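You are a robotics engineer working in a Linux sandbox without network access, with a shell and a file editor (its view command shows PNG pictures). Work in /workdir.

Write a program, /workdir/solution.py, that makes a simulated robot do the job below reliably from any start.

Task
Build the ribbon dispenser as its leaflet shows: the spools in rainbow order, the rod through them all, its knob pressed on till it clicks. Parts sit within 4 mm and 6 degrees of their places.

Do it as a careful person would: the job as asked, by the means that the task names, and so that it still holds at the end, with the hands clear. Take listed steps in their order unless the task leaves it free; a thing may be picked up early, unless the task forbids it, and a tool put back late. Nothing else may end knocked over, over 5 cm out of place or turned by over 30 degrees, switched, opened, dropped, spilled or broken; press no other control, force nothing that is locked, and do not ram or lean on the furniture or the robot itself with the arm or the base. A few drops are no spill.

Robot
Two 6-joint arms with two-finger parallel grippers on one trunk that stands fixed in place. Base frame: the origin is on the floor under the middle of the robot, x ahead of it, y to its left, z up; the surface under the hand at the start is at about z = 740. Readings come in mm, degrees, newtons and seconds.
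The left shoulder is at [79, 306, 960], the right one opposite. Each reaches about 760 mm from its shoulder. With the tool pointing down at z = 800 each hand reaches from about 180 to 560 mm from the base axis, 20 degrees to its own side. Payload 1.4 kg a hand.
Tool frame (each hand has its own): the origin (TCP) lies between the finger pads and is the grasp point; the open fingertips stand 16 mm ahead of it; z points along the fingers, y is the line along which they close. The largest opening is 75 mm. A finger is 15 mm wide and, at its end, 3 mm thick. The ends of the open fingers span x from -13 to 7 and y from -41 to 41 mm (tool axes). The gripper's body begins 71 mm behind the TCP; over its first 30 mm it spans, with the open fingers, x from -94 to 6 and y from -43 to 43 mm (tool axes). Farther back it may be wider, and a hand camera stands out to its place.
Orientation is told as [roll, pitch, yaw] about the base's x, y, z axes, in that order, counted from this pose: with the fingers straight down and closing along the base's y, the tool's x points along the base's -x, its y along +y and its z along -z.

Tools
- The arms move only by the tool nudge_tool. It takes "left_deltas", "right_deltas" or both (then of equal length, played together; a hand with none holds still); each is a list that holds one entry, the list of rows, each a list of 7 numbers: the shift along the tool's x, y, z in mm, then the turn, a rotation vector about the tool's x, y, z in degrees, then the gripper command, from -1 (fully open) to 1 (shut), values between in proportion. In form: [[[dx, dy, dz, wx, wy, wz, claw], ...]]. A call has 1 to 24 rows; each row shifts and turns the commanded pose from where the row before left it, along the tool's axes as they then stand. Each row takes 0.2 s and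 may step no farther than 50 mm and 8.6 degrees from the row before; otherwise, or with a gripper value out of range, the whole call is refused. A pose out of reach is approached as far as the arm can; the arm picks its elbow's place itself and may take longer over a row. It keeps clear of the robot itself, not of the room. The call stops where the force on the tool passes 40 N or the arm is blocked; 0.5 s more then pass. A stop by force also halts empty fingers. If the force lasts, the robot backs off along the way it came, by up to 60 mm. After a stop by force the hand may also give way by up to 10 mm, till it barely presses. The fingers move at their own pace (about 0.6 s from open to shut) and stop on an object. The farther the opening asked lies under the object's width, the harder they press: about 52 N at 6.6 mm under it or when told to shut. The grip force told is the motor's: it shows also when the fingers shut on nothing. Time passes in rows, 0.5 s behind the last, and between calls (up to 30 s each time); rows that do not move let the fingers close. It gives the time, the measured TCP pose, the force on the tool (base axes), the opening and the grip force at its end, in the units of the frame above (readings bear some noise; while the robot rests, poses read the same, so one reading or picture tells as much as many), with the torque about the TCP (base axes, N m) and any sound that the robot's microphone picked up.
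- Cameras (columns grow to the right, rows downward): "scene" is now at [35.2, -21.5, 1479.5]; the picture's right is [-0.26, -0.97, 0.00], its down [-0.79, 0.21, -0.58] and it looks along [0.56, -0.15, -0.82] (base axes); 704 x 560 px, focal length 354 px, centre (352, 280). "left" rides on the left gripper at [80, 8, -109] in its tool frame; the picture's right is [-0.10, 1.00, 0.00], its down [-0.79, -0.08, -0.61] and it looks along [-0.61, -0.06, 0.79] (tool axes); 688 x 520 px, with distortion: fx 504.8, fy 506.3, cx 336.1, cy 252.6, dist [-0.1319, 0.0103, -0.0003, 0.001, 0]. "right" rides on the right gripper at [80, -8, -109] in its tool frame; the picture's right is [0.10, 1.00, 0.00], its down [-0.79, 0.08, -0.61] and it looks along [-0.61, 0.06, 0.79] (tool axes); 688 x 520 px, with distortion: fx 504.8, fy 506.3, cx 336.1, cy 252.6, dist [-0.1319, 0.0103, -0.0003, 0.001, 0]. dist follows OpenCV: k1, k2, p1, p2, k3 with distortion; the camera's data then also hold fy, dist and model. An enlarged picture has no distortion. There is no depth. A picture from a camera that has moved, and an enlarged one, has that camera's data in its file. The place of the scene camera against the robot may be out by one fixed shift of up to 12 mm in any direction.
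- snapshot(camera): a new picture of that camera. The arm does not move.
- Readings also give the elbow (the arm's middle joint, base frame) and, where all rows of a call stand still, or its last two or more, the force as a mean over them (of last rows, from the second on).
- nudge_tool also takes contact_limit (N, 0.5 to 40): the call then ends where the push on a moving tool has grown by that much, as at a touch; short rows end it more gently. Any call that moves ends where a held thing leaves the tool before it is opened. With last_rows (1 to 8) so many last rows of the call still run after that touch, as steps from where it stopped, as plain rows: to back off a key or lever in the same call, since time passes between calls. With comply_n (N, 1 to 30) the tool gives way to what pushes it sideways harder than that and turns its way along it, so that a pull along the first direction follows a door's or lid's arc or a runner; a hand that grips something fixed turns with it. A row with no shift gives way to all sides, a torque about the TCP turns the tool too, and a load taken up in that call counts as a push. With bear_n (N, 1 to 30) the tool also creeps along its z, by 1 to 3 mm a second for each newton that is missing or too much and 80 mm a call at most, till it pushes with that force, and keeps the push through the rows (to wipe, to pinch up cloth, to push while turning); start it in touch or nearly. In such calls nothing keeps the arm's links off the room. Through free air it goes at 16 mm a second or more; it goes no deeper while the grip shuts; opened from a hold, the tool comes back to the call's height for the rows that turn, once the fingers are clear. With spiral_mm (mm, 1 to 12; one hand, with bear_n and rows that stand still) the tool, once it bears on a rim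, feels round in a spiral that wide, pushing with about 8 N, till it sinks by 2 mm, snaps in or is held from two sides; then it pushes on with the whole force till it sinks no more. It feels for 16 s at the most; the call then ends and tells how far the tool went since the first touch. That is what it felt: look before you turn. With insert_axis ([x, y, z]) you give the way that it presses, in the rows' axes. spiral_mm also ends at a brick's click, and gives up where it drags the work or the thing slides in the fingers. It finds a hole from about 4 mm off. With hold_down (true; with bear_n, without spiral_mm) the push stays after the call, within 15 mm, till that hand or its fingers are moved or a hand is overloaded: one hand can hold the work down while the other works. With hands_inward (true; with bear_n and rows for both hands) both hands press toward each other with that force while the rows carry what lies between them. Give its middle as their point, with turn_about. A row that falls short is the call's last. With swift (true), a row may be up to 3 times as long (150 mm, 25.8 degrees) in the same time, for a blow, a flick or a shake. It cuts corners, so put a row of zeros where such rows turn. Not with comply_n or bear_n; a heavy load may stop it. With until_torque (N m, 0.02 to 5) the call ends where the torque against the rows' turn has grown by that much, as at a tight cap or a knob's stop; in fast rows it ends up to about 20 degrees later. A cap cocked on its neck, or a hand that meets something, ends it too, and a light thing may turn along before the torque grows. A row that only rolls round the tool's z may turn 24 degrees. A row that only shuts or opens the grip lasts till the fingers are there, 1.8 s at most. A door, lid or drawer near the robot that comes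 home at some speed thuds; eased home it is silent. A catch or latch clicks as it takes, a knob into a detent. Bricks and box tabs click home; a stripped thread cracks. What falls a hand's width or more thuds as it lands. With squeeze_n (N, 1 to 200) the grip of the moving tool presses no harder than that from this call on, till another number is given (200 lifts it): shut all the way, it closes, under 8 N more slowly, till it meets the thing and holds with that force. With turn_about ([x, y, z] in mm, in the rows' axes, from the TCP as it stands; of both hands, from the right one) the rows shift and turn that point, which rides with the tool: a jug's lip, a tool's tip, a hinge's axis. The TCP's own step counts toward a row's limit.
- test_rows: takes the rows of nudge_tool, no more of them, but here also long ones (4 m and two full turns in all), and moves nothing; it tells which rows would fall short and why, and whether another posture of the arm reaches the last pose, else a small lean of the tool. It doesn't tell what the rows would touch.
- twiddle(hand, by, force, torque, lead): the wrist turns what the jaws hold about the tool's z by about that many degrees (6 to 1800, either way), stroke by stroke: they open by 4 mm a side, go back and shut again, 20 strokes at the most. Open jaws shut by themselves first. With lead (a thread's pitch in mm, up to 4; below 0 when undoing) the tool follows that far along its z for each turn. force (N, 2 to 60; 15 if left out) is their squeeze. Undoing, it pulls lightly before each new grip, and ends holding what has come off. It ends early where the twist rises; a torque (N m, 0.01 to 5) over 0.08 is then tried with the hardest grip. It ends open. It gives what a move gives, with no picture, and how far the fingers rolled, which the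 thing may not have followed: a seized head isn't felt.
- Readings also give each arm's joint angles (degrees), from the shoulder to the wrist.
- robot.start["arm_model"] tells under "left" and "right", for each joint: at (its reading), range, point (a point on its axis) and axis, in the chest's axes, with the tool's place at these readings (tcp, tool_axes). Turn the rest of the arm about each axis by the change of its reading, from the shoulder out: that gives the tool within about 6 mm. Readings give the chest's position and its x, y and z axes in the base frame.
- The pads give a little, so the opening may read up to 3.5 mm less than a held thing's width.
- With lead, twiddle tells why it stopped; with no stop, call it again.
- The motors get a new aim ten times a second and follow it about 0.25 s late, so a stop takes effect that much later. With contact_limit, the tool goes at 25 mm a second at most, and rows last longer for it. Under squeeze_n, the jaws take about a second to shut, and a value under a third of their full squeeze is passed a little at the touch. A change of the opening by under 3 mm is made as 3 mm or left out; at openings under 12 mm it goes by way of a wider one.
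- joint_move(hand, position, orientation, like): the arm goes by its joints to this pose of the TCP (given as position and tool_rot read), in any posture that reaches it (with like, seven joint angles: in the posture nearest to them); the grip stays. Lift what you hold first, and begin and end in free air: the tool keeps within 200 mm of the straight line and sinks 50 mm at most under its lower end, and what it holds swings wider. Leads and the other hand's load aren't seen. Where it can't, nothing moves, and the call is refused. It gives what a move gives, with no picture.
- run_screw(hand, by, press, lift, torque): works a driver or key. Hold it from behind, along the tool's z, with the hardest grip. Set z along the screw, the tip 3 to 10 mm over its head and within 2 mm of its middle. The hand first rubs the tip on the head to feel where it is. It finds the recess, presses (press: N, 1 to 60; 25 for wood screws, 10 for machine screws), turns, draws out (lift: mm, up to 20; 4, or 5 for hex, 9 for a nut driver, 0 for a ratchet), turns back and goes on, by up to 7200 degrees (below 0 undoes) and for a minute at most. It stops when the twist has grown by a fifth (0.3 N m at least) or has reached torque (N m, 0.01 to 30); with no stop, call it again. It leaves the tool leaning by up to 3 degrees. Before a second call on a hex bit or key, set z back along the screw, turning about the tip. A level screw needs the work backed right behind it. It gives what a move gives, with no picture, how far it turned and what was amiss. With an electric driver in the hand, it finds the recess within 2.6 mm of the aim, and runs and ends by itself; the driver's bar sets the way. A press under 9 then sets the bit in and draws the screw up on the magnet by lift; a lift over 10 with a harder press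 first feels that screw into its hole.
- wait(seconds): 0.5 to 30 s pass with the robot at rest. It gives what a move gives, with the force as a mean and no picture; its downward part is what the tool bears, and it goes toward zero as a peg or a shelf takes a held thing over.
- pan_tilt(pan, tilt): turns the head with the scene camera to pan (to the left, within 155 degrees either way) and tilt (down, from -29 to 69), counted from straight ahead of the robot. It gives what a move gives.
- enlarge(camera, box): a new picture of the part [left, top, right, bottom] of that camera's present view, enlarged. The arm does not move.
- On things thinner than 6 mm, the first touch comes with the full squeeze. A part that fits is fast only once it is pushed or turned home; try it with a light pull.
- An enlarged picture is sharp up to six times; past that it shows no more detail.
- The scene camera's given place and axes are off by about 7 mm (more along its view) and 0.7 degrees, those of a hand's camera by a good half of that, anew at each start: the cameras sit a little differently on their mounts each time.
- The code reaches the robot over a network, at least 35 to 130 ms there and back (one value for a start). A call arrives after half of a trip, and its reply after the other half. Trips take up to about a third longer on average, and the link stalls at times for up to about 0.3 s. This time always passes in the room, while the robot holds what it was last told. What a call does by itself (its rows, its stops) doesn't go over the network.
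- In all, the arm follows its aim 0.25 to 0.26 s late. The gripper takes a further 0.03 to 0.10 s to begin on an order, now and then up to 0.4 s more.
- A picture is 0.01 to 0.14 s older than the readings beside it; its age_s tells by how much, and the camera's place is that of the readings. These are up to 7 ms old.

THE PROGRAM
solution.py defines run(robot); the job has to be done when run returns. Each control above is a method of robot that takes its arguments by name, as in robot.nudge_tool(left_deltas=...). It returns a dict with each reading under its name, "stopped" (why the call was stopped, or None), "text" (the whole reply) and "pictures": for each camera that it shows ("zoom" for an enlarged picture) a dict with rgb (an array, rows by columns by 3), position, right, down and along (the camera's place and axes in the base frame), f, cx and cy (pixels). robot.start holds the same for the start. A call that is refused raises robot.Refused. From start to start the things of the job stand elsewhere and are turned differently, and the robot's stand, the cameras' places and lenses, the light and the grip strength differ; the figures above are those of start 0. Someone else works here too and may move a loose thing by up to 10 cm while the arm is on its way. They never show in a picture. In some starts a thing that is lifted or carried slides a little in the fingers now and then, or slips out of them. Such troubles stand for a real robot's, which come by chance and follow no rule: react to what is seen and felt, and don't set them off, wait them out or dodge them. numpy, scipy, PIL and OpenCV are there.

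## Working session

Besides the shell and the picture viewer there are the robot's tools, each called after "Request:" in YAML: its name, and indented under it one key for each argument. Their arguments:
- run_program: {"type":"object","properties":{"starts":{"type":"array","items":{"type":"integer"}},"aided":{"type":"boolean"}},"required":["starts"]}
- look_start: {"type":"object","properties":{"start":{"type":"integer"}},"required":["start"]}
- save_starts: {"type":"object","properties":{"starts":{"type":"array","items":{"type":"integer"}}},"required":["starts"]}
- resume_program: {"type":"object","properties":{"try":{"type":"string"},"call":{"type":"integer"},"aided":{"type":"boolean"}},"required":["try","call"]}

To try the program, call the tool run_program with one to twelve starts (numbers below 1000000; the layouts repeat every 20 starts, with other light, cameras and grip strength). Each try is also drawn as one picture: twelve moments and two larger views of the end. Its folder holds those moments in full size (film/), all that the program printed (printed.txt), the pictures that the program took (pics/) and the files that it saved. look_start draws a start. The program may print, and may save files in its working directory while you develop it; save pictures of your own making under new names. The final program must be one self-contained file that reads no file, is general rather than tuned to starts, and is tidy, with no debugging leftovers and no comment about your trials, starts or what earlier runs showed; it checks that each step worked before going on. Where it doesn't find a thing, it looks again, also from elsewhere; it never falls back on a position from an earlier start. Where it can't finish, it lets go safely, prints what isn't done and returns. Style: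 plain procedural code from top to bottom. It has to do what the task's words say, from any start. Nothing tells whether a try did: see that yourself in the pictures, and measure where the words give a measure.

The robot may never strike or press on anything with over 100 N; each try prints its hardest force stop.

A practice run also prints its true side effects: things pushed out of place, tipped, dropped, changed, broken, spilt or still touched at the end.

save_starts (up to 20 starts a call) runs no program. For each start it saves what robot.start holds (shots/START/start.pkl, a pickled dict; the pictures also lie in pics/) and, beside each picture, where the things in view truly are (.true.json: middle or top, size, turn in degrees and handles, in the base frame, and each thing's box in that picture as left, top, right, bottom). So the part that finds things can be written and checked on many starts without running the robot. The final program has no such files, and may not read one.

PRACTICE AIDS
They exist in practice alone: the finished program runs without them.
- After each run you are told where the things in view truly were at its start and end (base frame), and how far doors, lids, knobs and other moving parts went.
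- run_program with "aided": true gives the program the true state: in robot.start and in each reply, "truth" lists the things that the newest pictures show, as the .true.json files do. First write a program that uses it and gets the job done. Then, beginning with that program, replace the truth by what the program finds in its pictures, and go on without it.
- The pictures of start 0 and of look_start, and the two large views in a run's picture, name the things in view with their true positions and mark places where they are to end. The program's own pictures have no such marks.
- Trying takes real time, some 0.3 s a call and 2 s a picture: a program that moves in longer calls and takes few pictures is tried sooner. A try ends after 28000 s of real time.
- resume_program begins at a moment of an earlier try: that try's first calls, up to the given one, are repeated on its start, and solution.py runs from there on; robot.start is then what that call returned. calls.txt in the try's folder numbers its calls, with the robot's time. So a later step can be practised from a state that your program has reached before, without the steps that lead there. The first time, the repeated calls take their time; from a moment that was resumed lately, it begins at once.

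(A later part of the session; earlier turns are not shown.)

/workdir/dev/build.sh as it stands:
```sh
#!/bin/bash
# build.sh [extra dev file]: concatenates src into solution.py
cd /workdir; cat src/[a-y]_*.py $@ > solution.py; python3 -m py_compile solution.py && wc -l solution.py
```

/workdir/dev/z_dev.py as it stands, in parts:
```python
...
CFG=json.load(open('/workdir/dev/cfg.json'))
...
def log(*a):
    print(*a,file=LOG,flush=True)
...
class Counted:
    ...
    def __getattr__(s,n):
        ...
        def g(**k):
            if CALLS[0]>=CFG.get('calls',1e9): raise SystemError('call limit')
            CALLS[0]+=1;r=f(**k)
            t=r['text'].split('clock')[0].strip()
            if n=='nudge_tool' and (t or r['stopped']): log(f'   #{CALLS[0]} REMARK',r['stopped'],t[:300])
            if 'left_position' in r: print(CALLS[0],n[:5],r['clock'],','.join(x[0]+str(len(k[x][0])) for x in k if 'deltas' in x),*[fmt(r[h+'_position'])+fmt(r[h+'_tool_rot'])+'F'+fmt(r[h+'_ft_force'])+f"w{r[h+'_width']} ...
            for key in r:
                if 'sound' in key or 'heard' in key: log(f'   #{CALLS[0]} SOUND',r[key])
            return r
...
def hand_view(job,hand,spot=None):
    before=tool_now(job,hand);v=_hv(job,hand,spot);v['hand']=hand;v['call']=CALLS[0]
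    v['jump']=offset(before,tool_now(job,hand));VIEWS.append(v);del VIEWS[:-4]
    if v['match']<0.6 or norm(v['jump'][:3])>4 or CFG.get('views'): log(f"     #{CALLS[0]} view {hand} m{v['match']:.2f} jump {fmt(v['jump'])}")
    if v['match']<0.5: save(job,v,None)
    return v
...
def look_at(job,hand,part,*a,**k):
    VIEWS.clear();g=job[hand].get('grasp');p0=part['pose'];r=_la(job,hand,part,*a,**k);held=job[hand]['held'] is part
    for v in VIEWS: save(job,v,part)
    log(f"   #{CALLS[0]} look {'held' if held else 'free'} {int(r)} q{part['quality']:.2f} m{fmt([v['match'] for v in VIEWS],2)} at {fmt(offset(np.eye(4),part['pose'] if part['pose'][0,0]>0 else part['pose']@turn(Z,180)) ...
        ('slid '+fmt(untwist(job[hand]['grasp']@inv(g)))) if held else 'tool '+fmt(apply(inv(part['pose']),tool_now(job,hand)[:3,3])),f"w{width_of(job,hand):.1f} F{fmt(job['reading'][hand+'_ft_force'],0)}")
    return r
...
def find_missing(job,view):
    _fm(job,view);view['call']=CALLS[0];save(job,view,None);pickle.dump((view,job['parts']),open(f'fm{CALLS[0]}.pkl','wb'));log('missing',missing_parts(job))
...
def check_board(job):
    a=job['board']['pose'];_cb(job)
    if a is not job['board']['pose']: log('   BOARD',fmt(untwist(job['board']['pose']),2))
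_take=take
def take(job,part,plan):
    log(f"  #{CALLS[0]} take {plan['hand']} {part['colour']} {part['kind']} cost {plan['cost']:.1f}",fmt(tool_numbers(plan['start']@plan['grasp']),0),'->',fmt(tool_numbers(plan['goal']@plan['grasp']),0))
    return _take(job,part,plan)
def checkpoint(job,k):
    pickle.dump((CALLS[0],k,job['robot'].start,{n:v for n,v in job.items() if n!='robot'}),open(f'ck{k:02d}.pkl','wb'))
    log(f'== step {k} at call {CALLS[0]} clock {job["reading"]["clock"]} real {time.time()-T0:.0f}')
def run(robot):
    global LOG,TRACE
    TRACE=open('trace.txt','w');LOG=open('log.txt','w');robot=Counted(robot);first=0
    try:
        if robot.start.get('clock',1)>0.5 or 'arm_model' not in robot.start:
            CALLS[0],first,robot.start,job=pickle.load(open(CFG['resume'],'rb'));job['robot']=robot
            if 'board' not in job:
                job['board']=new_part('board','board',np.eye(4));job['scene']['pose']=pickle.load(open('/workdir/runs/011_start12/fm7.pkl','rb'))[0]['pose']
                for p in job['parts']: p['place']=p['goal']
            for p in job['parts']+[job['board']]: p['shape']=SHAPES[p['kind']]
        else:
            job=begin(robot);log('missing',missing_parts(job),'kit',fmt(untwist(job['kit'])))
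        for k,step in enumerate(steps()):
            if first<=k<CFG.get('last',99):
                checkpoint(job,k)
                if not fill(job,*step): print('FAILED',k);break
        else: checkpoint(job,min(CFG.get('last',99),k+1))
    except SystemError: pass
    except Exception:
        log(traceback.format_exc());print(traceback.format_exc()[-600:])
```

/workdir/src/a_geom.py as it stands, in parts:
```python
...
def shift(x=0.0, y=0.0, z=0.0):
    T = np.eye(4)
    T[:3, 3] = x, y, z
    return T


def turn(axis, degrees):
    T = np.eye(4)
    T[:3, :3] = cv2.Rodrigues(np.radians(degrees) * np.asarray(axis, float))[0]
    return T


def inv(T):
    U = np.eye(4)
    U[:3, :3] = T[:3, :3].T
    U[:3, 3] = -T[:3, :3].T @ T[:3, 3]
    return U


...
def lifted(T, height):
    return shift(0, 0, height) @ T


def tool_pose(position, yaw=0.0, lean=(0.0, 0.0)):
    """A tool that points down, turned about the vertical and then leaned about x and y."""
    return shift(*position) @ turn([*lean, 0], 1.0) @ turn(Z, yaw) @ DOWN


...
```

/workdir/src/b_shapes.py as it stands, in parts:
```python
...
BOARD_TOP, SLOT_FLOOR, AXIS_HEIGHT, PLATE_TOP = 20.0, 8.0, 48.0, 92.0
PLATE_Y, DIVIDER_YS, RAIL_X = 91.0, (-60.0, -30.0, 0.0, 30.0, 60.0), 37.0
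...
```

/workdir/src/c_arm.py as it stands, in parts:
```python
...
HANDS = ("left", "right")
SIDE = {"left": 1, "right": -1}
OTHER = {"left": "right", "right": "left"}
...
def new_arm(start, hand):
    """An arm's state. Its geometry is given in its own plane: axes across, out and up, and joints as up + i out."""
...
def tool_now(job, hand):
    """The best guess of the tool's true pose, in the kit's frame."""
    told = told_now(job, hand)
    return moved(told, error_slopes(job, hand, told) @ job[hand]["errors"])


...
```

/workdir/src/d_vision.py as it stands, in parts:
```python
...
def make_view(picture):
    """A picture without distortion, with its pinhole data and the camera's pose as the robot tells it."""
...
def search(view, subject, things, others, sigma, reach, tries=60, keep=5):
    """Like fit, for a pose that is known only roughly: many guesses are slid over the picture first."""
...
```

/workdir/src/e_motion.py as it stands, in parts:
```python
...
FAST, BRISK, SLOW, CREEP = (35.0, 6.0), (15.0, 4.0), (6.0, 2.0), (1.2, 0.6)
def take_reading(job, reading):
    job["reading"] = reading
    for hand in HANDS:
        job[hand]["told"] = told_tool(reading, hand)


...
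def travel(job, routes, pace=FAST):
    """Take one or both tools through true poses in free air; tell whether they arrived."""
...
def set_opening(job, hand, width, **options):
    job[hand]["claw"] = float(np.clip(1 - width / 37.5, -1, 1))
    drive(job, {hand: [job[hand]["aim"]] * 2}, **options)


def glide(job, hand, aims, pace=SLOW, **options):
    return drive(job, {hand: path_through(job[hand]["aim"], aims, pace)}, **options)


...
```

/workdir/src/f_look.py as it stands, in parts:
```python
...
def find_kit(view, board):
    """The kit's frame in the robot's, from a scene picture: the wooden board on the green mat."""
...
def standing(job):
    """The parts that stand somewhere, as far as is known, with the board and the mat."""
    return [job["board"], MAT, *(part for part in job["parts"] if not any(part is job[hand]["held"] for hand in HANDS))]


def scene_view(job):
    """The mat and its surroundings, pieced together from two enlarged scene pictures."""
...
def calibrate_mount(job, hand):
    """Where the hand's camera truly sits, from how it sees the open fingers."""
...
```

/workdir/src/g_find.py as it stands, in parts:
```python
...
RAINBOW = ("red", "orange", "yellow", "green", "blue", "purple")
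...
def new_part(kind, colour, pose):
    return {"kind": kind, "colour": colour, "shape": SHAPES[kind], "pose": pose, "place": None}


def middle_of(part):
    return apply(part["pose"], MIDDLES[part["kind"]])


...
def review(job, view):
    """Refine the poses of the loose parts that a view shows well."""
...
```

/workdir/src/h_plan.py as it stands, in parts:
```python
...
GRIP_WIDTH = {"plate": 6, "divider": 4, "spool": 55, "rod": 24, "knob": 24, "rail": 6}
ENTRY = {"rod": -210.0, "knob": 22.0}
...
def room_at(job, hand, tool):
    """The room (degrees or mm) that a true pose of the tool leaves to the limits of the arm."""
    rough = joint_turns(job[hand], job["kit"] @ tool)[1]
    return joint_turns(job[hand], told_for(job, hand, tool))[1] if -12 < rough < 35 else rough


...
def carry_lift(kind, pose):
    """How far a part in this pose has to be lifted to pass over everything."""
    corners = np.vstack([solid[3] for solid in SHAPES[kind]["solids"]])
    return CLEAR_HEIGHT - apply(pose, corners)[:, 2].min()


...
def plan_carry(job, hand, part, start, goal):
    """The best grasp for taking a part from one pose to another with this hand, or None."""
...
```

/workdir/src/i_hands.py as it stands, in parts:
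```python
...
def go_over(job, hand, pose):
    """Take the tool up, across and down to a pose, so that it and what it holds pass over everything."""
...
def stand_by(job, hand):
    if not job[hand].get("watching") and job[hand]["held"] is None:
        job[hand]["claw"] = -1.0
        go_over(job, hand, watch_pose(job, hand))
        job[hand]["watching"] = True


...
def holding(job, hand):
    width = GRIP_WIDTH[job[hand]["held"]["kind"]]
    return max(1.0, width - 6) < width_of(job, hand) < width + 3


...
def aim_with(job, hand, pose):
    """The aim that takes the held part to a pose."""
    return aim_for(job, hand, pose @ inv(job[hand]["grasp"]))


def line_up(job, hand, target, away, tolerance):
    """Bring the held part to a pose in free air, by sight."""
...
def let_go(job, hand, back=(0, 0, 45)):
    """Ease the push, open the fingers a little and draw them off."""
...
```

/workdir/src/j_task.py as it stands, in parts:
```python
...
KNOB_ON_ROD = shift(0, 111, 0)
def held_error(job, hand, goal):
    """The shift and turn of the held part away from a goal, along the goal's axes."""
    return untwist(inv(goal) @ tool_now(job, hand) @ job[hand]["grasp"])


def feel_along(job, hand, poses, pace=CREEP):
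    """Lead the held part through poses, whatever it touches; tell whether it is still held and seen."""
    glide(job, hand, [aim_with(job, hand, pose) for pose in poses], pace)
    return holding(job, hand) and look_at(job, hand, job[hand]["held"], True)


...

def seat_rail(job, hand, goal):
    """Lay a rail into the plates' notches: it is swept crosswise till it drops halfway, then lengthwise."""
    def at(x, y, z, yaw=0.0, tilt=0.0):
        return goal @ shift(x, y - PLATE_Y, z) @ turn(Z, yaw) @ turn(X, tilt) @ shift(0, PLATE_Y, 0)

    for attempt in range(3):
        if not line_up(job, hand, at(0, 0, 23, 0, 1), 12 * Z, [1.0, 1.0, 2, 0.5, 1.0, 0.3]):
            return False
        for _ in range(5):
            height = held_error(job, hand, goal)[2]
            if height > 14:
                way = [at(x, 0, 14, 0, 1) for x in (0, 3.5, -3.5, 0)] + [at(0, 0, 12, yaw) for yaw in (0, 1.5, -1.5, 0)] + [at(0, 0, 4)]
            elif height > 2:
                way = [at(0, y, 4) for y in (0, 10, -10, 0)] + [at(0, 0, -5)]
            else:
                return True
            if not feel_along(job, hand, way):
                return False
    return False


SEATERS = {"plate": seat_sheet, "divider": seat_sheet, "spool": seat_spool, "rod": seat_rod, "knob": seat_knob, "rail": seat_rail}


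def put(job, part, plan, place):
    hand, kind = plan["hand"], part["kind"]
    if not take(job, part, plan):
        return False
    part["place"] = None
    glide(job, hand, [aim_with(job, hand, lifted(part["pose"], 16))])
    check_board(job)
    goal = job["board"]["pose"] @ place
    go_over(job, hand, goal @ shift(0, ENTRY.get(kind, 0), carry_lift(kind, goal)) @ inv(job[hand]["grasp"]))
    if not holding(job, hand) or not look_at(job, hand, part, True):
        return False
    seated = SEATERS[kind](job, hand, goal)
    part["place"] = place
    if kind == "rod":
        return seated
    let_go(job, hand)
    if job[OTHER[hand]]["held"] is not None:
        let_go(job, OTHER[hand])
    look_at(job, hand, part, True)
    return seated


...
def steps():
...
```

```bash
cd /workdir
python3 - <<'E'
p='src/j_task.py';s=open(p).read()
a=s.index('def seat_rail');b=s.index('SEATERS =')
s=s[:a]+'''def seat_rail(job, hand, goal):
    """Lay a rail into the plates' notches. Swept crosswise and lengthwise, it drops by half its height each time."""
    inward = -np.sign((inv(job["board"]["pose"]) @ goal)[0, 3])

    def at(x, y, z, lean=0.0):
        return goal @ shift(inward * x, y, z) @ turn(Y, inward * lean)

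    def level():
        error = held_error(job, hand, goal)
        return 10 * min(2, round((error[2] + PLATE_Y * abs(np.radians(error[3]))) / 10 - 0.1))

    for _ in range(3):
        if not line_up(job, hand, at(-2.5, 0, 23, 6), 12 * Z, [1.2, 1.5, 2, 0.7, 1.5, 0.4]):
            return False
        if not feel_along(job, hand, [at(-2.5, 0, 16, 6), at(9, 0, 13, 6), at(3, 0, 9, 3), at(0, 0, 5)]):
            return False
        for x, y in ((0, 11), (0, -11), (-9, 0), (9, 0)) * 2:
            if level() <= 0:
                break
            z = level() - 5
            if not feel_along(job, hand, [at(0, 0, z), at(x, y, z, x / 2), at(0, 0, z - 3), at(0, 0, z - 8)]):
                return False
        for _ in range(4 if level() <= 0 else 0):
            aside = held_error(job, hand, goal)[1]
            if not feel_along(job, hand, [at(0, -np.sign(aside) * 2.5 * (abs(aside) > 1), -5), at(0, 0, -5)]):
                return False
            if np.all(np.abs(held_error(job, hand, goal)[1:3]) < 1.5):
                return True
    return level() <= 0


'''+s[b:]
a=s.index('def put(')
s=s[:a]
open(p,'w').write(s.rstrip()+'\n')
open('src/k_run.py','w').write('''

# ---------------------------------------------------------------- the job as a whole

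ENDS = [shift(0, y, SLOT_FLOOR) for y in (-PLATE_Y, PLATE_Y)]
SLOTS = [shift(0, y, SLOT_FLOOR) for y in DIVIDER_YS]
ROD = shift(0, -3, AXIS_HEIGHT)

# The leaflet's steps: the part, its place on the board, and free places where it can change hands.
STEPS = [*(("plate", "wood", place, ENDS[k + 1:]) for k, place in enumerate(ENDS)),
         *(("divider", "white", place, SLOTS[k + 1:]) for k, place in enumerate(SLOTS)),
         *(("spool", colour, shift(0, 75 - 30 * k, AXIS_HEIGHT), []) for k, colour in enumerate(RAINBOW)),
         ("rod", "wood", ROD, []), ("knob", "teal", ROD @ KNOB_ON_ROD, []),
         *(("rail", "teal", shift(x, 0, PLATE_TOP - 20), []) for x in (RAIL_X, -RAIL_X))]


def forget(job, part):
    job["parts"] = [other for other in job["parts"] if other is not part]


def loose_parts(job, kind, colour):
    return [part for part in standing(job)[2:] if (part["kind"], part["colour"]) == (kind, colour) and part["place"] is None]


def park(job):
    """Take the empty hands out of the scene camera's sight of the mat."""
    for hand in HANDS:
        if job[hand]["held"] is None:
            job[hand]["claw"] = -1.0
            go_over(job, hand, inv(job["kit"]) @ tool_pose((230, SIDE[hand] * 530, 1000), SIDE[hand] * 35))


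def look_round(job, kind, colour):
    """Look for parts that are missed: with the scene camera, then with the hands' cameras from all round."""
    park(job)
    view = scene_view(job)
    review(job, view)
    find_missing(job, view)
    for x, y in ((x, y) for y in (420, 220) for x in (-150, 10)):
        for hand in HANDS:
            pose = tool_pose((x, SIDE[hand] * y, 240), -SIDE[hand] * 70)
            if not loose_parts(job, kind, colour) and job[hand]["held"] is None and room_at(job, hand, pose) > 3:
                park(job) if job[OTHER[hand]].get("searching") else None
                go_over(job, hand, pose)
                job[hand]["searching"] = True
                find_missing(job, hand_view(job, hand))


def put(job, part, plan, place):
    """Take a part and seat it in a place on the board; tell whether it sits there."""
    hand, kind = plan["hand"], part["kind"]
    if not take(job, part, plan):
        return False
    part["place"] = None
    glide(job, hand, [aim_with(job, hand, lifted(part["pose"], 16))])
    check_board(job)
    goal = job["board"]["pose"] @ place
    go_over(job, hand, goal @ shift(0, ENTRY.get(kind, 0), carry_lift(kind, goal)) @ inv(job[hand]["grasp"]))
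    if not (holding(job, hand) and look_at(job, hand, part, True) and SEATERS[kind](job, hand, goal)):
        return False
    part["place"] = place
    if kind != "rod":
        for each in (hand, OTHER[hand]):
            if job[each]["held"] is not None:
                let_go(job, each)
        look_at(job, hand, part, True)
    return True


def best_route(job, part, place, relays):
    """Plans that bring a part to a place, with the stop of each; None if there is no way."""
    board, hands = job["board"]["pose"], [hand for hand in HANDS if job[hand]["held"] is None]
    routes = [[(plan_carry(job, hand, part, part["pose"], board @ place), place)] for hand in hands]
    if all(plan is None or plan["cost"] > 2.5 for (plan, _), in routes):
        routes += [[(plan_carry(job, hand, part, part["pose"], board @ relay), relay),
                    (plan_carry(job, OTHER[hand], part, board @ relay, board @ place), place)] for hand in hands for relay in relays]
    return min((route for route in routes if all(plan for plan, _ in route)),
               key=lambda route: max(plan["cost"] for plan, _ in route) + len(route), default=None)


def fill(job, kind, colour, place, relays):
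    """Do one step of the leaflet; tell whether it is done."""
    for _ in range(5):
        if not loose_parts(job, kind, colour):
            look_round(job, kind, colour)
        parts = sorted(loose_parts(job, kind, colour), key=lambda part: middle_of(part) @ (1, 0.1, 0))
        part, route = next(((part, route) for part in parts for route in [best_route(job, part, place, relays)] if route), (None, []))
        for plan, stop in route:
            hand = plan["hand"]
            plan = plan_carry(job, hand, part, part["pose"], job["board"]["pose"] @ stop) or plan
            if not put(job, part, plan, stop):
                if job[hand]["held"] is not None and holding(job, hand):
                    return False
                job[hand]["held"] = None
                set_opening(job, hand, GRIP_WIDTH[kind] + 12)
                travel(job, {hand: [lifted(tool_now(job, hand), 50)]}, BRISK)
                forget(job, part)
                look_round(job, kind, colour)
                break
        else:
            return bool(route)
    return False


def begin(robot):
    job = {"robot": robot, "kit": np.eye(4), "board": new_part("board", "board", np.eye(4)), "parts": [],
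           **{hand: new_arm(robot.start, hand) for hand in HANDS}}
    take_reading(job, robot.start)
    for hand in HANDS:
        calibrate_mount(job, hand)
    travel(job, {hand: [tool_pose((230, SIDE[hand] * 530, 1000), SIDE[hand] * 35)] for hand in HANDS})
    robot.pan_tilt(pan=0, tilt=62)
    job["scene"] = make_view(robot.snapshot(camera="scene")["pictures"]["scene"])
    job["kit"] = find_kit(job["scene"], job["board"])
    view = scene_view(job)
    search(view, view, standing(job), [], [4, 4, 4, 0.4, 0.4, 0.4], 16, 20, 3)
    job["scene"]["pose"] = view["pose"]
    find_missing(job, view)
    for hand in HANDS:
        for x, y, yaw, lean in ((-60, 100, -20, 15), (-60, 220, 25, 0)):
            travel(job, {hand: [tool_pose((x, SIDE[hand] * y, 230), SIDE[hand] * yaw, (0, -lean))]})
            view = hand_view(job, hand)
        review(job, view)
        find_missing(job, view)
        stand_by(job, hand)
        hand_view(job, hand)
    return job
''')
p='dev/z_dev.py';s=open(p).read()
s=s.replace('enumerate(steps())','enumerate(STEPS)')
a=s.index("            if 'board' not in job");b=s.index("            for p in job['parts']+[job['board']]")
s=s[:a]+s[b:]
s=s.replace("        else: checkpoint(job,min(CFG.get('last',99),k+1))","        else: checkpoint(job,min(CFG.get('last',99),k+1));[stand_by(job,h) for h in HANDS];print('DONE')")
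s=s.replace("_take=take","_lr=look_round\ndef look_round(job,*a):\n    log(f'  #{CALLS[0]} LOOKROUND',a);print('lookround',CALLS[0],a);return _lr(job,*a)\n_take=take")
open(p,'w').write(s)
E
echo '{"last":99}' > dev/cfg.json; dev/build.sh dev/z_dev.py
```

```text
1559 solution.py
```

Request:
run_program:
  starts: [21,24,26,30]

```text
start 21: the program ran to its end; ended at 727 s after 545 calls; force stops 0; side effects: none; picture: runs/017_start21/film.png
truly, at the start (base frame, mm): wooden end plate middle [395.0, 340.0, 788.0], turned -90.0 degrees; wooden end plate middle [395.0, 295.0, 788.0], turned -90.0 degrees; white divider middle [440.0, 240.0, 783.0], turned -90.0 degrees; white divider middle [440.0, 150.0, 783.0], turned -90.0 degrees; white divider middle [345.0, 240.0, 783.0], turned -90.0 degrees; white divider middle [345.0, 195.0, 783.0], turned -90.0 degrees; red satin spool middle [340.0, -290.0, 774.0], turned 180.0 degrees; orange satin spool middle [440.0, -220.0, 774.0], turned 180.0 degrees; yellow satin spool middle [340.0, -360.0, 774.0], turned 180.0 degrees; green satin spool middle [440.0, -360.0, 774.0], turned 180.0 degrees; blue satin spool middle [340.0, -220.0, 774.0], turned 180.0 degrees; purple satin spool middle [440.0, -290.0, 774.0], turned 180.0 degrees; wooden spool rod middle [235.0, -29.0, 762.0], turned -16.0 degrees; teal notched rail middle [283.0, -246.0, 756.0], turned -88.0 degrees; teal notched rail middle [210.0, -285.0, 756.0], turned -90.0 degrees; teal end knob middle [260.0, 180.0, 758.0], turned -89.0 degrees
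truly, at the end (base frame, mm): wooden end plate middle [370.0, 71.0, 796.0], turned -90.0 degrees; wooden end plate middle [370.0, -111.0, 796.0], turned -90.0 degrees; white divider middle [370.0, 40.0, 791.0], turned -90.0 degrees; white divider middle [371.0, 10.0, 791.0], turned -90.0 degrees; white divider middle [370.0, -20.0, 791.0], turned -90.0 degrees; white divider middle [370.0, -50.0, 791.0], turned -90.0 degrees; white divider middle [370.0, -80.0, 791.0], turned -90.0 degrees; red satin spool middle [368.0, 55.0, 794.0], turned 180.0 degrees; orange satin spool middle [371.0, 23.0, 794.0], turned -178.0 degrees; yellow satin spool middle [371.0, -5.0, 794.0], turned 0.0 degrees; green satin spool middle [370.0, -36.0, 794.0], turned -1.0 degrees; blue satin spool middle [369.0, -63.0, 794.0], turned -180.0 degrees; purple satin spool middle [370.0, -97.0, 794.0], turned -1.0 degrees; wooden spool rod middle [235.0, -29.0, 762.0], turned -16.0 degrees; teal notched rail middle [283.0, -246.0, 756.0], turned -88.0 degrees; teal notched rail middle [210.0, -285.0, 756.0], turned -90.0 degrees
FAILED 13

start 24: the program ran to its end; ended at 255 s after 128 calls; force stops 0; side effects: none; picture: runs/017_start24/film.png
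truly, at the start (base frame, mm): wooden end plate middle [545.0, 290.0, 788.0], turned -90.0 degrees; wooden end plate middle [545.0, 245.0, 788.0], turned -90.0 degrees; white divider middle [590.0, 190.0, 783.0], turned -90.0 degrees; white divider middle [590.0, 145.0, 783.0], turned -90.0 degrees; white divider middle [590.0, 100.0, 783.0], turned -90.0 degrees; white divider middle [495.0, 190.0, 783.0], turned -90.0 degrees; white divider middle [495.0, 145.0, 783.0], turned -90.0 degrees; red satin spool middle [490.0, -340.0, 774.0], turned 180.0 degrees; orange satin spool middle [590.0, -270.0, 774.0], turned 180.0 degrees; yellow satin spool middle [490.0, -410.0, 774.0], turned 180.0 degrees; green satin spool middle [590.0, -410.0, 774.0], turned 180.0 degrees; blue satin spool middle [490.0, -270.0, 774.0], turned 180.0 degrees; purple satin spool middle [590.0, -340.0, 774.0], turned 180.0 degrees; wooden spool rod middle [385.0, -79.0, 762.0], turned -16.0 degrees; teal notched rail middle [410.0, -335.0, 756.0], turned -90.0 degrees; teal notched rail middle [360.0, -335.0, 756.0], turned -90.0 degrees
truly, at the end (base frame, mm): wooden end plate middle [545.0, 290.0, 788.0], turned -90.0 degrees; wooden end plate middle [543.0, 245.0, 788.0], turned -90.0 degrees; white divider middle [590.0, 190.0, 783.0], turned -90.0 degrees; white divider middle [590.0, 145.0, 783.0], turned -90.0 degrees; white divider middle [590.0, 100.0, 783.0], turned -90.0 degrees; white divider middle [495.0, 190.0, 783.0], turned -90.0 degrees; white divider middle [495.0, 145.0, 783.0], turned -90.0 degrees; red satin spool middle [490.0, -340.0, 774.0], turned 180.0 degrees; orange satin spool middle [590.0, -270.0, 774.0], turned 180.0 degrees; yellow satin spool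 middle [490.0, -410.0, 774.0], turned 180.0 degrees; green satin spool middle [590.0, -410.0, 774.0], turned 180.0 degrees; blue satin spool middle [490.0, -270.0, 774.0], turned 180.0 degrees; purple satin spool middle [590.0, -340.0, 774.0], turned 180.0 degrees; wooden spool rod middle [385.0, -79.0, 762.0], turned -16.0 degrees; teal notched rail middle [410.0, -335.0, 756.0], turned -90.0 degrees; teal notched rail middle [360.0, -335.0, 756.0], turned -90.0 degrees
lookround 36 ('plate', 'wood')
lookround 58 ('plate', 'wood')
lookround 80 ('plate', 'wood')
lookround 102 ('plate', 'wood')
lookround 124 ('plate', 'wood')
FAILED 0

start 26: the program ran to its end; ended at 432 s after 336 calls; force stops 0; side effects: rd red is still touched; picture: runs/017_start26/film.png
truly, at the start (base frame, mm): wooden end plate middle [445.0, 390.0, 788.0], turned -90.0 degrees; wooden end plate middle [445.0, 345.0, 788.0], turned -90.0 degrees; white divider middle [490.0, 290.0, 783.0], turned -90.0 degrees; white divider middle [490.0, 245.0, 783.0], turned -90.0 degrees; white divider middle [490.0, 200.0, 783.0], turned -90.0 degrees; white divider middle [395.0, 290.0, 783.0], turned -90.0 degrees; white divider middle [395.0, 245.0, 783.0], turned -90.0 degrees; red satin spool middle [390.0, -240.0, 774.0], turned -180.0 degrees; orange satin spool middle [490.0, -170.0, 774.0], turned -180.0 degrees; yellow satin spool middle [390.0, -310.0, 774.0], turned -180.0 degrees; green satin spool middle [490.0, -310.0, 774.0], turned -180.0 degrees; blue satin spool middle [390.0, -170.0, 774.0], turned -180.0 degrees; purple satin spool middle [490.0, -240.0, 774.0], turned -180.0 degrees; wooden spool rod middle [285.0, 21.0, 762.0], turned -16.0 degrees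; teal notched rail middle [310.0, -235.0, 756.0], turned -90.0 degrees; teal notched rail middle [260.0, -235.0, 756.0], turned -90.0 degrees
truly, at the end (base frame, mm): wooden end plate middle [420.0, 121.0, 796.0], turned -90.0 degrees; wooden end plate middle [420.0, -61.0, 796.0], turned -90.0 degrees; white divider middle [420.0, 90.0, 791.0], turned -90.0 degrees; white divider middle [420.0, 60.0, 791.0], turned -90.0 degrees; white divider middle [420.0, 30.0, 791.0], turned -90.0 degrees; white divider middle [420.0, 0.0, 791.0], turned -90.0 degrees; white divider middle [420.0, -30.0, 791.0], turned -90.0 degrees; red satin spool middle [422.0, 104.0, 872.0], turned -172.0 degrees; orange satin spool middle [490.0, -170.0, 774.0], turned 180.0 degrees; yellow satin spool middle [390.0, -310.0, 774.0], turned 180.0 degrees; green satin spool middle [490.0, -310.0, 774.0], turned 180.0 degrees; blue satin spool middle [390.0, -170.0, 774.0], turned 180.0 degrees; purple satin spool middle [490.0, -240.0, 774.0], turned 180.0 degrees; wooden spool rod middle [285.0, 21.0, 762.0], turned -17.0 degrees; teal notched rail middle [310.0, -235.0, 756.0], turned -90.0 degrees; teal notched rail middle [260.0, -235.0, 756.0], turned -90.0 degrees
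FAILED 7

start 30: the program ran to its end; ended at 366 s after 239 calls; force stops 0; side effects: rd board is still touched; picture: runs/017_start30/film.png
truly, at the start (base frame, mm): wooden end plate middle [495.0, 240.0, 788.0], turned -90.0 degrees; wooden end plate middle [495.0, 195.0, 788.0], turned -90.0 degrees; white divider middle [540.0, 140.0, 783.0], turned -90.0 degrees; white divider middle [540.0, 95.0, 783.0], turned -90.0 degrees; white divider middle [540.0, 50.0, 783.0], turned -90.0 degrees; white divider middle [445.0, 140.0, 783.0], turned -90.0 degrees; white divider middle [445.0, 95.0, 783.0], turned -90.0 degrees; red satin spool middle [440.0, -390.0, 774.0], turned 180.0 degrees; orange satin spool middle [540.0, -320.0, 774.0], turned 180.0 degrees; yellow satin spool middle [440.0, -460.0, 774.0], turned 180.0 degrees; green satin spool middle [540.0, -460.0, 774.0], turned 180.0 degrees; blue satin spool middle [440.0, -320.0, 774.0], turned 180.0 degrees; purple satin spool middle [540.0, -390.0, 774.0], turned 180.0 degrees; wooden spool rod middle [335.0, -129.0, 762.0], turned -16.0 degrees; teal notched rail middle [360.0, -385.0, 756.0], turned -90.0 degrees; teal notched rail middle [310.0, -385.0, 756.0], turned -90.0 degrees
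truly, at the end (base frame, mm): wooden end plate middle [410.0, -335.0, 807.0], turned -96.0 degrees; wooden end plate middle [382.0, -523.0, 796.0], turned -96.0 degrees; white divider middle [549.0, -112.0, 746.0], turned -5.0 degrees; white divider middle [461.0, -141.0, 760.0], turned 130.0 degrees; white divider middle [391.0, -73.0, 755.0], turned 175.0 degrees; white divider middle [404.0, -240.0, 748.0], turned -85.0 degrees; red satin spool middle [334.0, -729.0, 761.0], turned 90.0 degrees; orange satin spool middle [442.0, -664.0, 761.0], turned 88.0 degrees; yellow satin spool middle [311.0, -866.0, 751.0], turned -110.0 degrees; green satin spool middle [430.0, -804.0, 755.0], turned 79.0 degrees; blue satin spool middle [344.0, -641.0, 760.0], turned 97.0 degrees; purple satin spool middle [461.0, -769.0, 770.0], turned 127.0 degrees; wooden spool rod middle [250.0, -431.0, 763.0], turned -95.0 degrees; teal notched rail middle [255.0, -663.0, 756.0], turned -95.0 degrees; teal notched rail middle [206.0, -660.0, 756.0], turned -95.0 degrees; teal end knob middle [294.0, -205.0, 758.0], turned -2.0 degrees
lookround 180 ('divider', 'white')
lookround 204 ('divider', 'white')
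lookround 215 ('divider', 'white')
lookround 224 ('divider', 'white')
lookround 234 ('divider', 'white')
FAILED 3
```

```bash
cd /workdir; for d in runs/017_*; do echo $d; grep "^== " $d/log.txt | tail -1; grep -c . $d/log.txt; grep "REMARK\|SOUND\|BOARD\|LOOKROUND" $d/log.txt | cut -c1-220 | head -12; done
```

```text
runs/017_start21
== step 13 at call 545 clock 726.3 real 799
212
runs/017_start24
== step 0 at call 19 clock 49.8 real 63
69
  #36 LOOKROUND ('plate', 'wood')
  #58 LOOKROUND ('plate', 'wood')
  #80 LOOKROUND ('plate', 'wood')
  #102 LOOKROUND ('plate', 'wood')
  #124 LOOKROUND ('plate', 'wood')
runs/017_start26
== step 7 at call 253 clock 330.7 real 372
127
runs/017_start30
== step 3 at call 163 clock 229.6 real 254
113
  #180 LOOKROUND ('divider', 'white')
  #204 LOOKROUND ('divider', 'white')
   #211 SOUND thud, thud, thud
  #215 LOOKROUND ('divider', 'white')
  #224 LOOKROUND ('divider', 'white')
  #234 LOOKROUND ('divider', 'white')
```

```bash
cd /workdir; echo 24; head -16 runs/017_start24/log.txt | cut -c1-170; echo 26; sed -n '/step 7/,$p' runs/017_start26/log.txt | grep -v " view " | cut -c1-150 | head -22; echo 30;  sed -n '/step 3/,$p' runs/017_start30/log.txt | cut -c1-170 | head -32
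```

```text
24
missing []
     #9 view left m0.88 jump [-12.6 5.6 15.2 4.7 -1.7 -3.0]
missing []
     #15 view right m0.76 jump [-11.7 4.6 14.3 0.6 0.1 -1.7]
missing []
     #19 view right m0.74 jump [2.9 -1.5 5.2 1.1 0.3 0.1]
missing [] kit [507.2 -63.1 760.9 0.0 0.0 1.3]
== step 0 at call 19 clock 49.8 real 63
  #19 take left wood plate cost 1.3 [25 315 76 -0 -0 -30] -> [0 91 84 0 0 -30]
     #21 view left m0.69 jump [-4.7 0.7 -1.4 -0.2 0.1 -0.3]
   #21 look free 1 q0.84 m[0.69] at [24.8 315.4 -0.1 -0.0 -0.5 -0.2] tool [18.0 -31.5 140.9] w20.3 F[-2 0 -0]
   #23 look free 1 q0.79 m[0.64] at [24.5 315.3 -0.2 0.1 0.1 -0.2] tool [7.2 -15.3 101.4] w20.3 F[-7 1 -0]
   #25 look free 1 q0.81 m[0.64] at [24.1 315.3 -0.2 0.1 0.3 -0.1] tool [3.7 -15.5 101.5] w20.3 F[-1 -0 2]
   #27 look free 1 q0.76 m[0.63] at [23.7 315.1 -0.5 0.4 0.6 -0.1] tool [4.3 -13.5 101.8] w20.3 F[0 1 0]
   #29 look free 1 q0.53 m[0.60] at [23.8 316.0 -1.0 1.8 0.3 -0.2] tool [13.2 -14.3 82.5] w20.3 F[0 -0 2]
   #31 look free 1 q0.59 m[0.60] at [26.4 317.3 -2.5 0.6 -1.3 5.3] tool [4.4 -22.0 70.7] w20.3 F[-7 2 1]
26
== step 7 at call 253 clock 330.7 real 372
  #253 take right red spool cost 2.3 [-30 -279 35 90 40 0] -> [0 66 55 90 40 -0]
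   #256 look free 1 q0.84 m[0.65] at [-29.9 -269.8 27.7 -0.4 -0.0 0.1] tool [6.0 -9.0 58.8] w69.1 F[-1 1 2]
   #258 look free 1 q0.89 m[0.62] at [-29.8 -269.7 27.7 -0.5 0.0 0.0] tool [-0.8 -9.4 30.5] w69.1 F[-0 -1 1]
   #260 look free 1 q0.89 m[0.64] at [-29.8 -269.7 27.5 -0.6 0.0 0.2] tool [-0.6 -8.6 31.5] w69.1 F[0 -1 1]
   #262 look free 1 q0.86 m[0.60] at [-30.0 -271.5 28.0 0.2 -0.0 -0.1] tool [-0.1 -6.8 7.3] w69.1 F[-2 1 3]
   #264 look held 1 q0.87 m[0.60] at [-30.7 -272.8 28.4 0.3 -0.0 -0.0] slid [-0.4 0.2 -1.0 -0.1 -0.2 -0.0] w55.2 F[0 -1 2]
   #269 look held 1 q0.80 m[0.75 0.80] at [2.9 74.7 134.6 -1.1 0.0 0.7] slid [-2.4 0.1 1.9 -0.4 1.0 -0.4] w55.2 F[-2 -1 -1]
   #272 look held 1 q0.79 m[0.73 0.80] at [-3.1 75.7 124.5 -0.5 0.3 -0.1] slid [-0.1 -0.0 0.2 -0.1 0.1 -0.2] w55.2 F[0 1 1]
   #275 look held 1 q0.77 m[0.74 0.80] at [-0.6 76.3 125.5 -0.3 -0.4 0.6] slid [-0.1 0.0 0.1 -0.3 0.3 -0.3] w55.2 F[4 3 -0]
   #278 look held 1 q0.78 m[0.73 0.80] at [0.0 74.4 124.0 0.1 0.1 0.0] slid [0.1 -0.0 -0.2 0.1 -0.1 0.1] w55.2 F[1 3 2]
   #281 look held 1 q0.81 m[0.75 0.81] at [-0.4 74.6 98.9 0.2 -0.1 -1.2] slid [-0.1 0.0 0.2 0.8 -0.1 0.9] w55.2 F[-1 -0 1]
   #284 look held 1 q0.83 m[0.72 0.80] at [-0.3 74.3 60.2 0.0 -0.1 -0.0] slid [-0.3 0.0 -0.0 -0.1 0.2 -0.1] w55.2 F[-5 -4 1]
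   #287 look held 1 q0.81 m[0.72 0.80] at [0.2 74.3 59.6 0.2 -0.1 -0.5] slid [0.3 0.0 -0.3 0.0 -0.2 0.0] w55.2 F[-2 -0 5]
   #291 look held 1 q0.80 m[0.65 0.80] at [-1.5 74.2 120.2 -1.5 -0.1 0.7] slid [1.3 -0.0 2.5 -0.4 1.3 -0.5] w55.2 F[-0 0 1]
   #294 look held 1 q0.83 m[0.66 0.79] at [-0.4 74.6 126.4 -0.1 0.0 -0.2] slid [0.2 -0.0 -0.2 0.1 -0.2 0.1] w55.2 F[-2 -1 1]
   #297 look held 1 q0.81 m[0.69 0.80] at [-0.9 73.9 97.5 0.1 -0.2 -0.5] slid [-0.0 -0.0 0.0 0.4 0.1 0.5] w55.2 F[-4 -2 0]
   #300 look held 1 q0.85 m[0.71 0.80] at [0.2 75.8 61.1 0.3 -0.0 -0.3] slid [-0.1 0.0 -0.1 0.1 0.1 0.1] w55.2 F[4 2 1]
   #304 look held 1 q0.83 m[0.72 0.80] at [-1.0 75.6 122.8 0.4 0.0 1.0] slid [0.1 0.0 0.1 -0.4 -0.2 -0.5] w55.2 F[-2 -1 0]
   #307 look held 1 q0.84 m[0.72 0.80] at [-1.2 73.9 122.8 -0.2 0.1 -0.1] slid [-0.0 -0.0 0.1 0.0 0.0 0.0] w55.2 F[2 2 1]
   #310 look held 1 q0.82 m[0.72 0.80] at [-0.8 74.6 126.3 -0.2 -0.1 0.5] slid [0.0 -0.0 -0.1 -0.2 0.1 -0.3] w55.2 F[-5 -4 0]
   #313 look held 1 q0.81 m[0.72 0.80] at [0.2 75.1 99.2 0.2 -0.5 -0.9] slid [0.0 -0.0 -0.1 0.7 -0.0 0.8] w55.2 F[0 0 1]
30
== step 3 at call 163 clock 229.6 real 254
  #163 take right white divider cost 2.3 [-39 260 61 -0 0 -46] -> [-15 -30 69 0 0 -45]
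     #165 view right m0.48 jump [0.1 0.2 -0.0 0.1 -0.1 -0.1]
   #165 look free 1 q0.82 m[0.48] at [-25.9 260.2 0.1 0.0 -0.5 0.1] tool [11.4 -25.0 60.1] w17.6 F[-0 -1 1]
     #167 view right m0.51 jump [0.8 -0.3 -0.2 0.1 -0.1 -0.2]
   #167 look free 1 q0.82 m[0.51] at [-25.9 259.9 0.1 -0.0 -0.3 0.1] tool [11.7 -24.9 59.9] w17.6 F[-1 -2 1]
     #169 view right m0.50 jump [0.4 -0.1 -0.1 0.1 -0.1 -0.1]
   #169 look free 1 q0.83 m[0.50] at [-26.3 259.7 0.1 -0.1 0.0 0.2] tool [11.6 -24.8 59.8] w17.6 F[-1 -1 1]
     #171 view right m0.50 jump [0.2 0.3 -0.1 0.1 -0.0 -0.1]
   #171 look free 1 q0.83 m[0.50] at [-26.3 260.1 0.1 -0.1 0.1 0.2] tool [11.3 -24.8 59.8] w17.6 F[-0 -1 0]
     #173 view right m0.39 jump [0.2 -0.5 -0.3 0.0 -0.0 -0.1]
   #173 look free 1 q0.73 m[0.39] at [-24.5 259.9 0.1 -3.2 -0.3 -0.0] tool [-0.3 -27.7 31.4] w17.6 F[0 2 1]
     #175 view right m0.47 jump [-0.5 0.4 0.1 -0.0 -0.1 -0.1]
   #175 look free 1 q0.73 m[0.47] at [-25.4 260.4 -0.2 -3.9 0.2 -0.1] tool [-0.1 -29.2 32.6] w17.4 F[-6 -11 3]
     #177 view right m0.46 jump [-0.2 0.4 -0.0 0.1 -0.1 -0.1]
   #177 look free 1 q0.73 m[0.46] at [-24.7 260.9 -0.2 -4.0 0.4 -0.1] tool [-0.7 -29.5 32.8] w17.4 F[-3 -5 3]
  #180 LOOKROUND ('divider', 'white')
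missing []
  #185 take right white divider cost 2.3 [-39 260 61 -0 0 -46] -> [-15 -30 69 0 0 -45]
     #189 view right m0.56 jump [-0.6 0.3 -0.2 0.1 -0.0 0.1]
   #189 look free 1 q0.84 m[0.56] at [-26.2 258.8 0.4 -0.2 0.0 0.3] tool [8.1 -53.3 52.3] w17.8 F[2 3 1]
     #191 view right m0.40 jump [-0.4 0.0 -0.6 0.1 -0.0 -0.1]
   #191 look free 1 q0.69 m[0.40] at [-24.5 258.8 0.6 -2.7 -0.8 1.6] tool [-9.0 -24.1 29.7] w17.7 F[-3 -1 4]
     #193 view right m0.43 jump [0.0 -0.1 -0.4 0.1 -0.0 -0.1]
   #193 look free 1 q0.74 m[0.43] at [-23.6 258.3 1.1 -3.0 -1.0 -0.1] tool [-8.6 -25.6 27.1] w17.7 F[-1 4 4]
     #195 view right m0.40 jump [-0.3 0.1 -0.1 0.1 -0.0 -0.1]
   #195 look free 1 q0.76 m[0.40] at [-24.0 258.1 1.1 -3.2 -0.9 -0.3] tool [-5.9 -25.6 25.2] w17.7 F[-2 -1 4]
     #197 view right m0.38 jump [0.1 0.3 -0.4 0.1 -0.0 -0.1]
   #197 look free 1 q0.76 m[0.38] at [-23.8 258.8 1.3 -3.3 -1.8 0.2] tool [1.3 -27.4 22.9] w17.6 F[-0 2 8]
     #199 view right m0.40 jump [0.1 0.1 -0.2 0.1 -0.1 -0.1]
   #199 look free 1 q0.74 m[0.40] at [-23.9 258.6 1.1 -3.3 -1.2 -0.0] tool [0.7 -27.9 23.2] w17.6 F[-4 -3 8]
     #201 view right m0.42 jump [-0.2 0.0 0.0 0.1 -0.1 -0.1]
```

```bash
cd /workdir; sed -n '/step 7/,$p' runs/017_start21/log.txt | grep -v " view " | awk '/take/{print substr($0,1,110)} /look free/{if(p~/held/)print substr(p,1,130)} {p=$0}'; sed -n 1,9p runs/017_start24/trace.txt | cut -c1-62; sed -n 10,12p runs/017_start24/trace.txt | cut -c1-62; grep -n -i "short\|reach" runs/017_start24/printed.txt runs/017_start24/calls.txt | head; sed -n '/^15[0-9]\|^16[0-5]/p' runs/017_start30/trace.txt | cut -c1-25,80-140
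```

```text
  #312 take right red spool cost 3.4 [-28 -262 36 -87 -35 9] -> [0 67 56 90 35 -0]
   #343 look held 1 q0.62 m[0.75 0.68] at [0.2 75.0 48.3 0.5 -0.1 -0.3] slid [0.2 0.2 0.3 -0.1 -0.3 -0.1] w55.8 F[-1 -1 1]
  #349 take right orange spool cost 1.1 [70 -202 36 91 16 0] -> [0 43 56 90 15 -0]
   #380 look held 1 q0.73 m[0.69 0.66] at [0.6 43.0 48.2 0.7 -0.3 -0.6] slid [0.3 -0.1 -0.3 0.1 -0.3 0.1] w55.4 F[-0 -3 1]
  #386 take right yellow spool cost 1.1 [-30 -336 35 -90 -30 -0] -> [0 11 55 90 30 -0]
   #428 look held 1 q0.66 m[0.71 0.66] at [0.9 13.6 48.2 0.4 -0.0 -0.0] slid [0.5 0.5 -0.6 -0.1 0.1 0.1] w55.2 F[-2 -2 3]
  #434 take right green spool cost 1.1 [70 -338 36 -90 -15 -0] -> [0 -17 56 90 15 -0]
   #467 look held 1 q0.71 m[0.72 0.65] at [0.0 -16.2 48.4 1.4 -0.2 -0.5] slid [0.7 -0.2 -0.6 0.1 -1.1 0.1] w55.2 F[1 0 2]
  #473 take right blue spool cost 1.1 [-30 -204 35 90 35 -0] -> [0 -50 55 90 35 -0]
   #501 look held 1 q0.83 m[0.79 0.68] at [-0.6 -44.8 47.9 0.8 0.2 -0.4] slid [0.3 0.1 -0.1 0.2 -0.7 0.3] w55.4 F[-1 -1 2]
  #507 take right purple spool cost 1.1 [70 -270 36 -90 0 0] -> [0 -75 56 90 0 -0]
   #539 look held 1 q0.82 m[0.56 0.68] at [-0.1 -75.6 51.0 0.0 0.0 -0.8] slid [0.1 -0.0 0.1 -0.0 0.4 0.7] w55.0 F[-1 -1 3]
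3 nudge 3.1 l9,r9 [231.1 530.1 1000.2][0.1 0.0 34.8]F[2.3 3.6 
4 pan_t 4.4  [230.6 530.3 1000.1][0.1 0.1 34.9]F[-0.6 -1.1 0.4
8 nudge 25.2 l19 [445.8 34.1 988.6][4.5 -15.9 -18.4]F[-4.1 3.1
10 nudge 29.6 l12 [447.2 131.0 977.1][-3.0 -1.7 19.3]F[2.8 -0.
12 nudge 34.9 l19 [370.5 184.3 1056.3][-6.0 -36.0 -53.2]F[2.2 
14 nudge 39.3 r16 [370.5 184.3 1056.2][-6.0 -36.0 -53.2]F[1.0 
16 nudge 43.9 r11 [370.5 184.3 1056.1][-6.0 -36.0 -53.2]F[1.3 
18 nudge 49.8 r22 [370.4 184.3 1056.1][-6.0 -36.0 -53.2]F[1.4 
20 nudge 56.5 l17 [562.8 216.2 889.6][-6.4 -30.3 5.8]F[-2.1 0.
22 nudge 59.3 l9 [552.9 230.4 849.3][-6.7 -30.5 6.3]F[-7.4 0.6
24 nudge 61.6 l7 [549.4 230.9 849.5][-5.8 -30.2 5.9]F[-0.8 -0.
26 nudge 64.0 l7 [550.1 231.8 849.3][-6.6 -29.6 6.2]F[0.2 0.9 
150 nudge 214.5 r6 [312.80.0 | [451.1 72.5 819.9][0.1 -41.1 0.6]F[1.8 0.2 -1.6]w3.2 g6
153 nudge 220.6 r24 [312.g0.1 | [450.9 70.9 808.1][0.5 -41.2 0.7]F[2.8 3.4 0.6]w3.2 g6
154 nudge 223.4 r11 [312.g0.0 | [454.8 73.9 807.4][0.6 -37.9 0.8]F[-2.9 -1.9 1.5]w3.2 
157 nudge 226.3 r24 [312.0.0 | [456.4 91.5 807.5][-7.2 -37.1 4.8]F[-1.4 -7.0 3.5]w3.2 
158 nudge 227.1 r19 [312.g0.0 | [456.4 91.5 807.5][-7.2 -37.1 4.8]F[-2.1 -5.6 3.4]w3.2
159 nudge 228.1 r2 [312.70.1 | [458.6 103.8 808.3][-3.3 -38.1 2.5]F[0.0 -3.0 2.1]w11.6
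160 nudge 228.8 r4 [312.7g0.1 | [458.5 103.8 808.3][-3.3 -38.1 2.5]F[-0.1 -1.9 3.0]w11
161 nudge 229.6 r2 [312.70.0 | [458.5 103.7 808.2][-3.3 -38.1 2.5]F[-0.3 -2.2 2.8]w11.
164 nudge 232.8 r7 [312.7.1 | [455.5 116.4 807.5][0.4 -38.1 0.7]F[-0.2 -1.1 0.7]w17.6 
```

```bash
cd /workdir; python3 - <<'E'
p='dev/z_dev.py';s=open(p).read()
s=s.replace("t=r['text'].split('clock')[0].strip()","t=' '.join(l for l in r['text'].splitlines() if l.split(':')[0] not in r)")
s=s.replace("{t[:300])","{t[:600])").replace("t[:300]","t[:600]")
open(p,'w').write(s)
E
echo '{"last":99,"calls":22}' > dev/cfg.json; dev/build.sh dev/z_dev.py; sed -n '/step 2/,/step 3/p' runs/017_start30/log.txt | grep -v " view " | cut -c1-150
```

```text
1559 solution.py
== step 2 at call 113 clock 174.7 real 188
  #113 take right white divider cost 1.7 [-36 215 63 -0 0 -35] -> [-12 -60 71 0 0 -35]
   #116 look free 1 q0.82 m[0.68] at [-23.7 215.1 0.1 0.1 0.0 -0.2] tool [-13.3 -1.0 117.8] w18.2 F[-0 -3 2]
   #118 look free 1 q0.80 m[0.66] at [-22.5 214.9 0.2 0.2 0.1 -0.5] tool [-14.0 3.5 87.7] w18.2 F[-2 -5 -0]
   #120 look free 1 q0.80 m[0.63] at [-22.0 215.1 0.1 0.2 -0.1 -0.1] tool [-12.7 -0.0 86.1] w18.2 F[0 0 1]
   #122 look free 1 q0.80 m[0.66] at [-21.7 215.1 0.0 0.2 -0.3 -0.1] tool [-12.5 -0.2 87.6] w18.2 F[-2 -3 -1]
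   #124 look free 1 q0.84 m[0.66] at [-22.7 215.1 -0.2 0.2 -0.8 -0.0] tool [-10.1 0.0 65.7] w18.2 F[-1 -0 -0]
   #126 look free 1 q0.90 m[0.69] at [-22.6 215.1 -0.4 -0.0 -0.5 -0.2] tool [-10.7 -2.7 61.1] w18.2 F[1 0 0]
   #128 look free 1 q0.87 m[0.68] at [-22.5 214.9 -0.7 -0.1 -0.1 -0.2] tool [-13.2 -1.0 60.8] w18.2 F[-2 -2 0]
   #130 look held 1 q0.76 m[0.65] at [-23.0 215.3 -0.8 -0.1 -0.2 0.2] slid [0.6 0.2 -0.5 -0.3 0.0 -0.5] w3.2 F[-1 -2 -0]
   #137 look held 1 q0.92 m[0.73 0.85] at [-25.0 215.5 75.4 0.2 0.9 -1.0] slid [-1.1 -0.2 -0.3 0.6 1.0 0.8] w3.2 F[1 1 0]
   #140 look held 1 q0.85 m[0.70 0.68] at [-4.1 195.9 14.9 0.1 -4.2 -0.2] slid [-0.1 0.0 -0.1 0.1 0.5 0.0] w3.2 F[1 1 0]
   #143 look held 1 q0.85 m[0.70 0.68] at [-3.6 195.7 17.5 -0.0 -4.1 0.2] slid [-0.3 0.0 -0.1 0.1 0.4 0.0] w3.2 F[4 5 0]
   #146 look held 1 q0.86 m[0.70 0.64] at [-3.2 193.6 16.1 -0.2 -4.3 -0.3] slid [-0.0 0.0 -0.1 0.0 0.2 -0.1] w3.2 F[-0 0 0]
   #149 look held 1 q0.85 m[0.70 0.69] at [-2.2 195.1 18.5 -0.1 -4.1 -0.0] slid [-0.1 -0.0 0.1 0.0 0.2 0.0] w3.2 F[0 0 0]
   #152 look held 1 q0.87 m[0.69 0.65] at [-3.8 192.6 14.2 -0.3 -4.1 -0.0] slid [0.1 0.1 -0.1 0.0 -0.1 -0.1] w3.2 F[2 0 -2]
   #156 look held 1 q0.89 m[0.73 0.69] at [-3.9 194.5 1.5 0.0 -0.5 0.4] slid [-0.3 -0.1 -0.5 0.0 0.4 0.0] w3.2 F[-3 -2 2]
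   #163 look free 0 q0.32 m[0.52 0.71] at [-3.9 194.5 1.5 0.0 -0.5 0.4] tool [-6.6 26.8 59.9] w11.6 F[-0 -2 3]
== step 3 at call 163 clock 229.6 real 254
```

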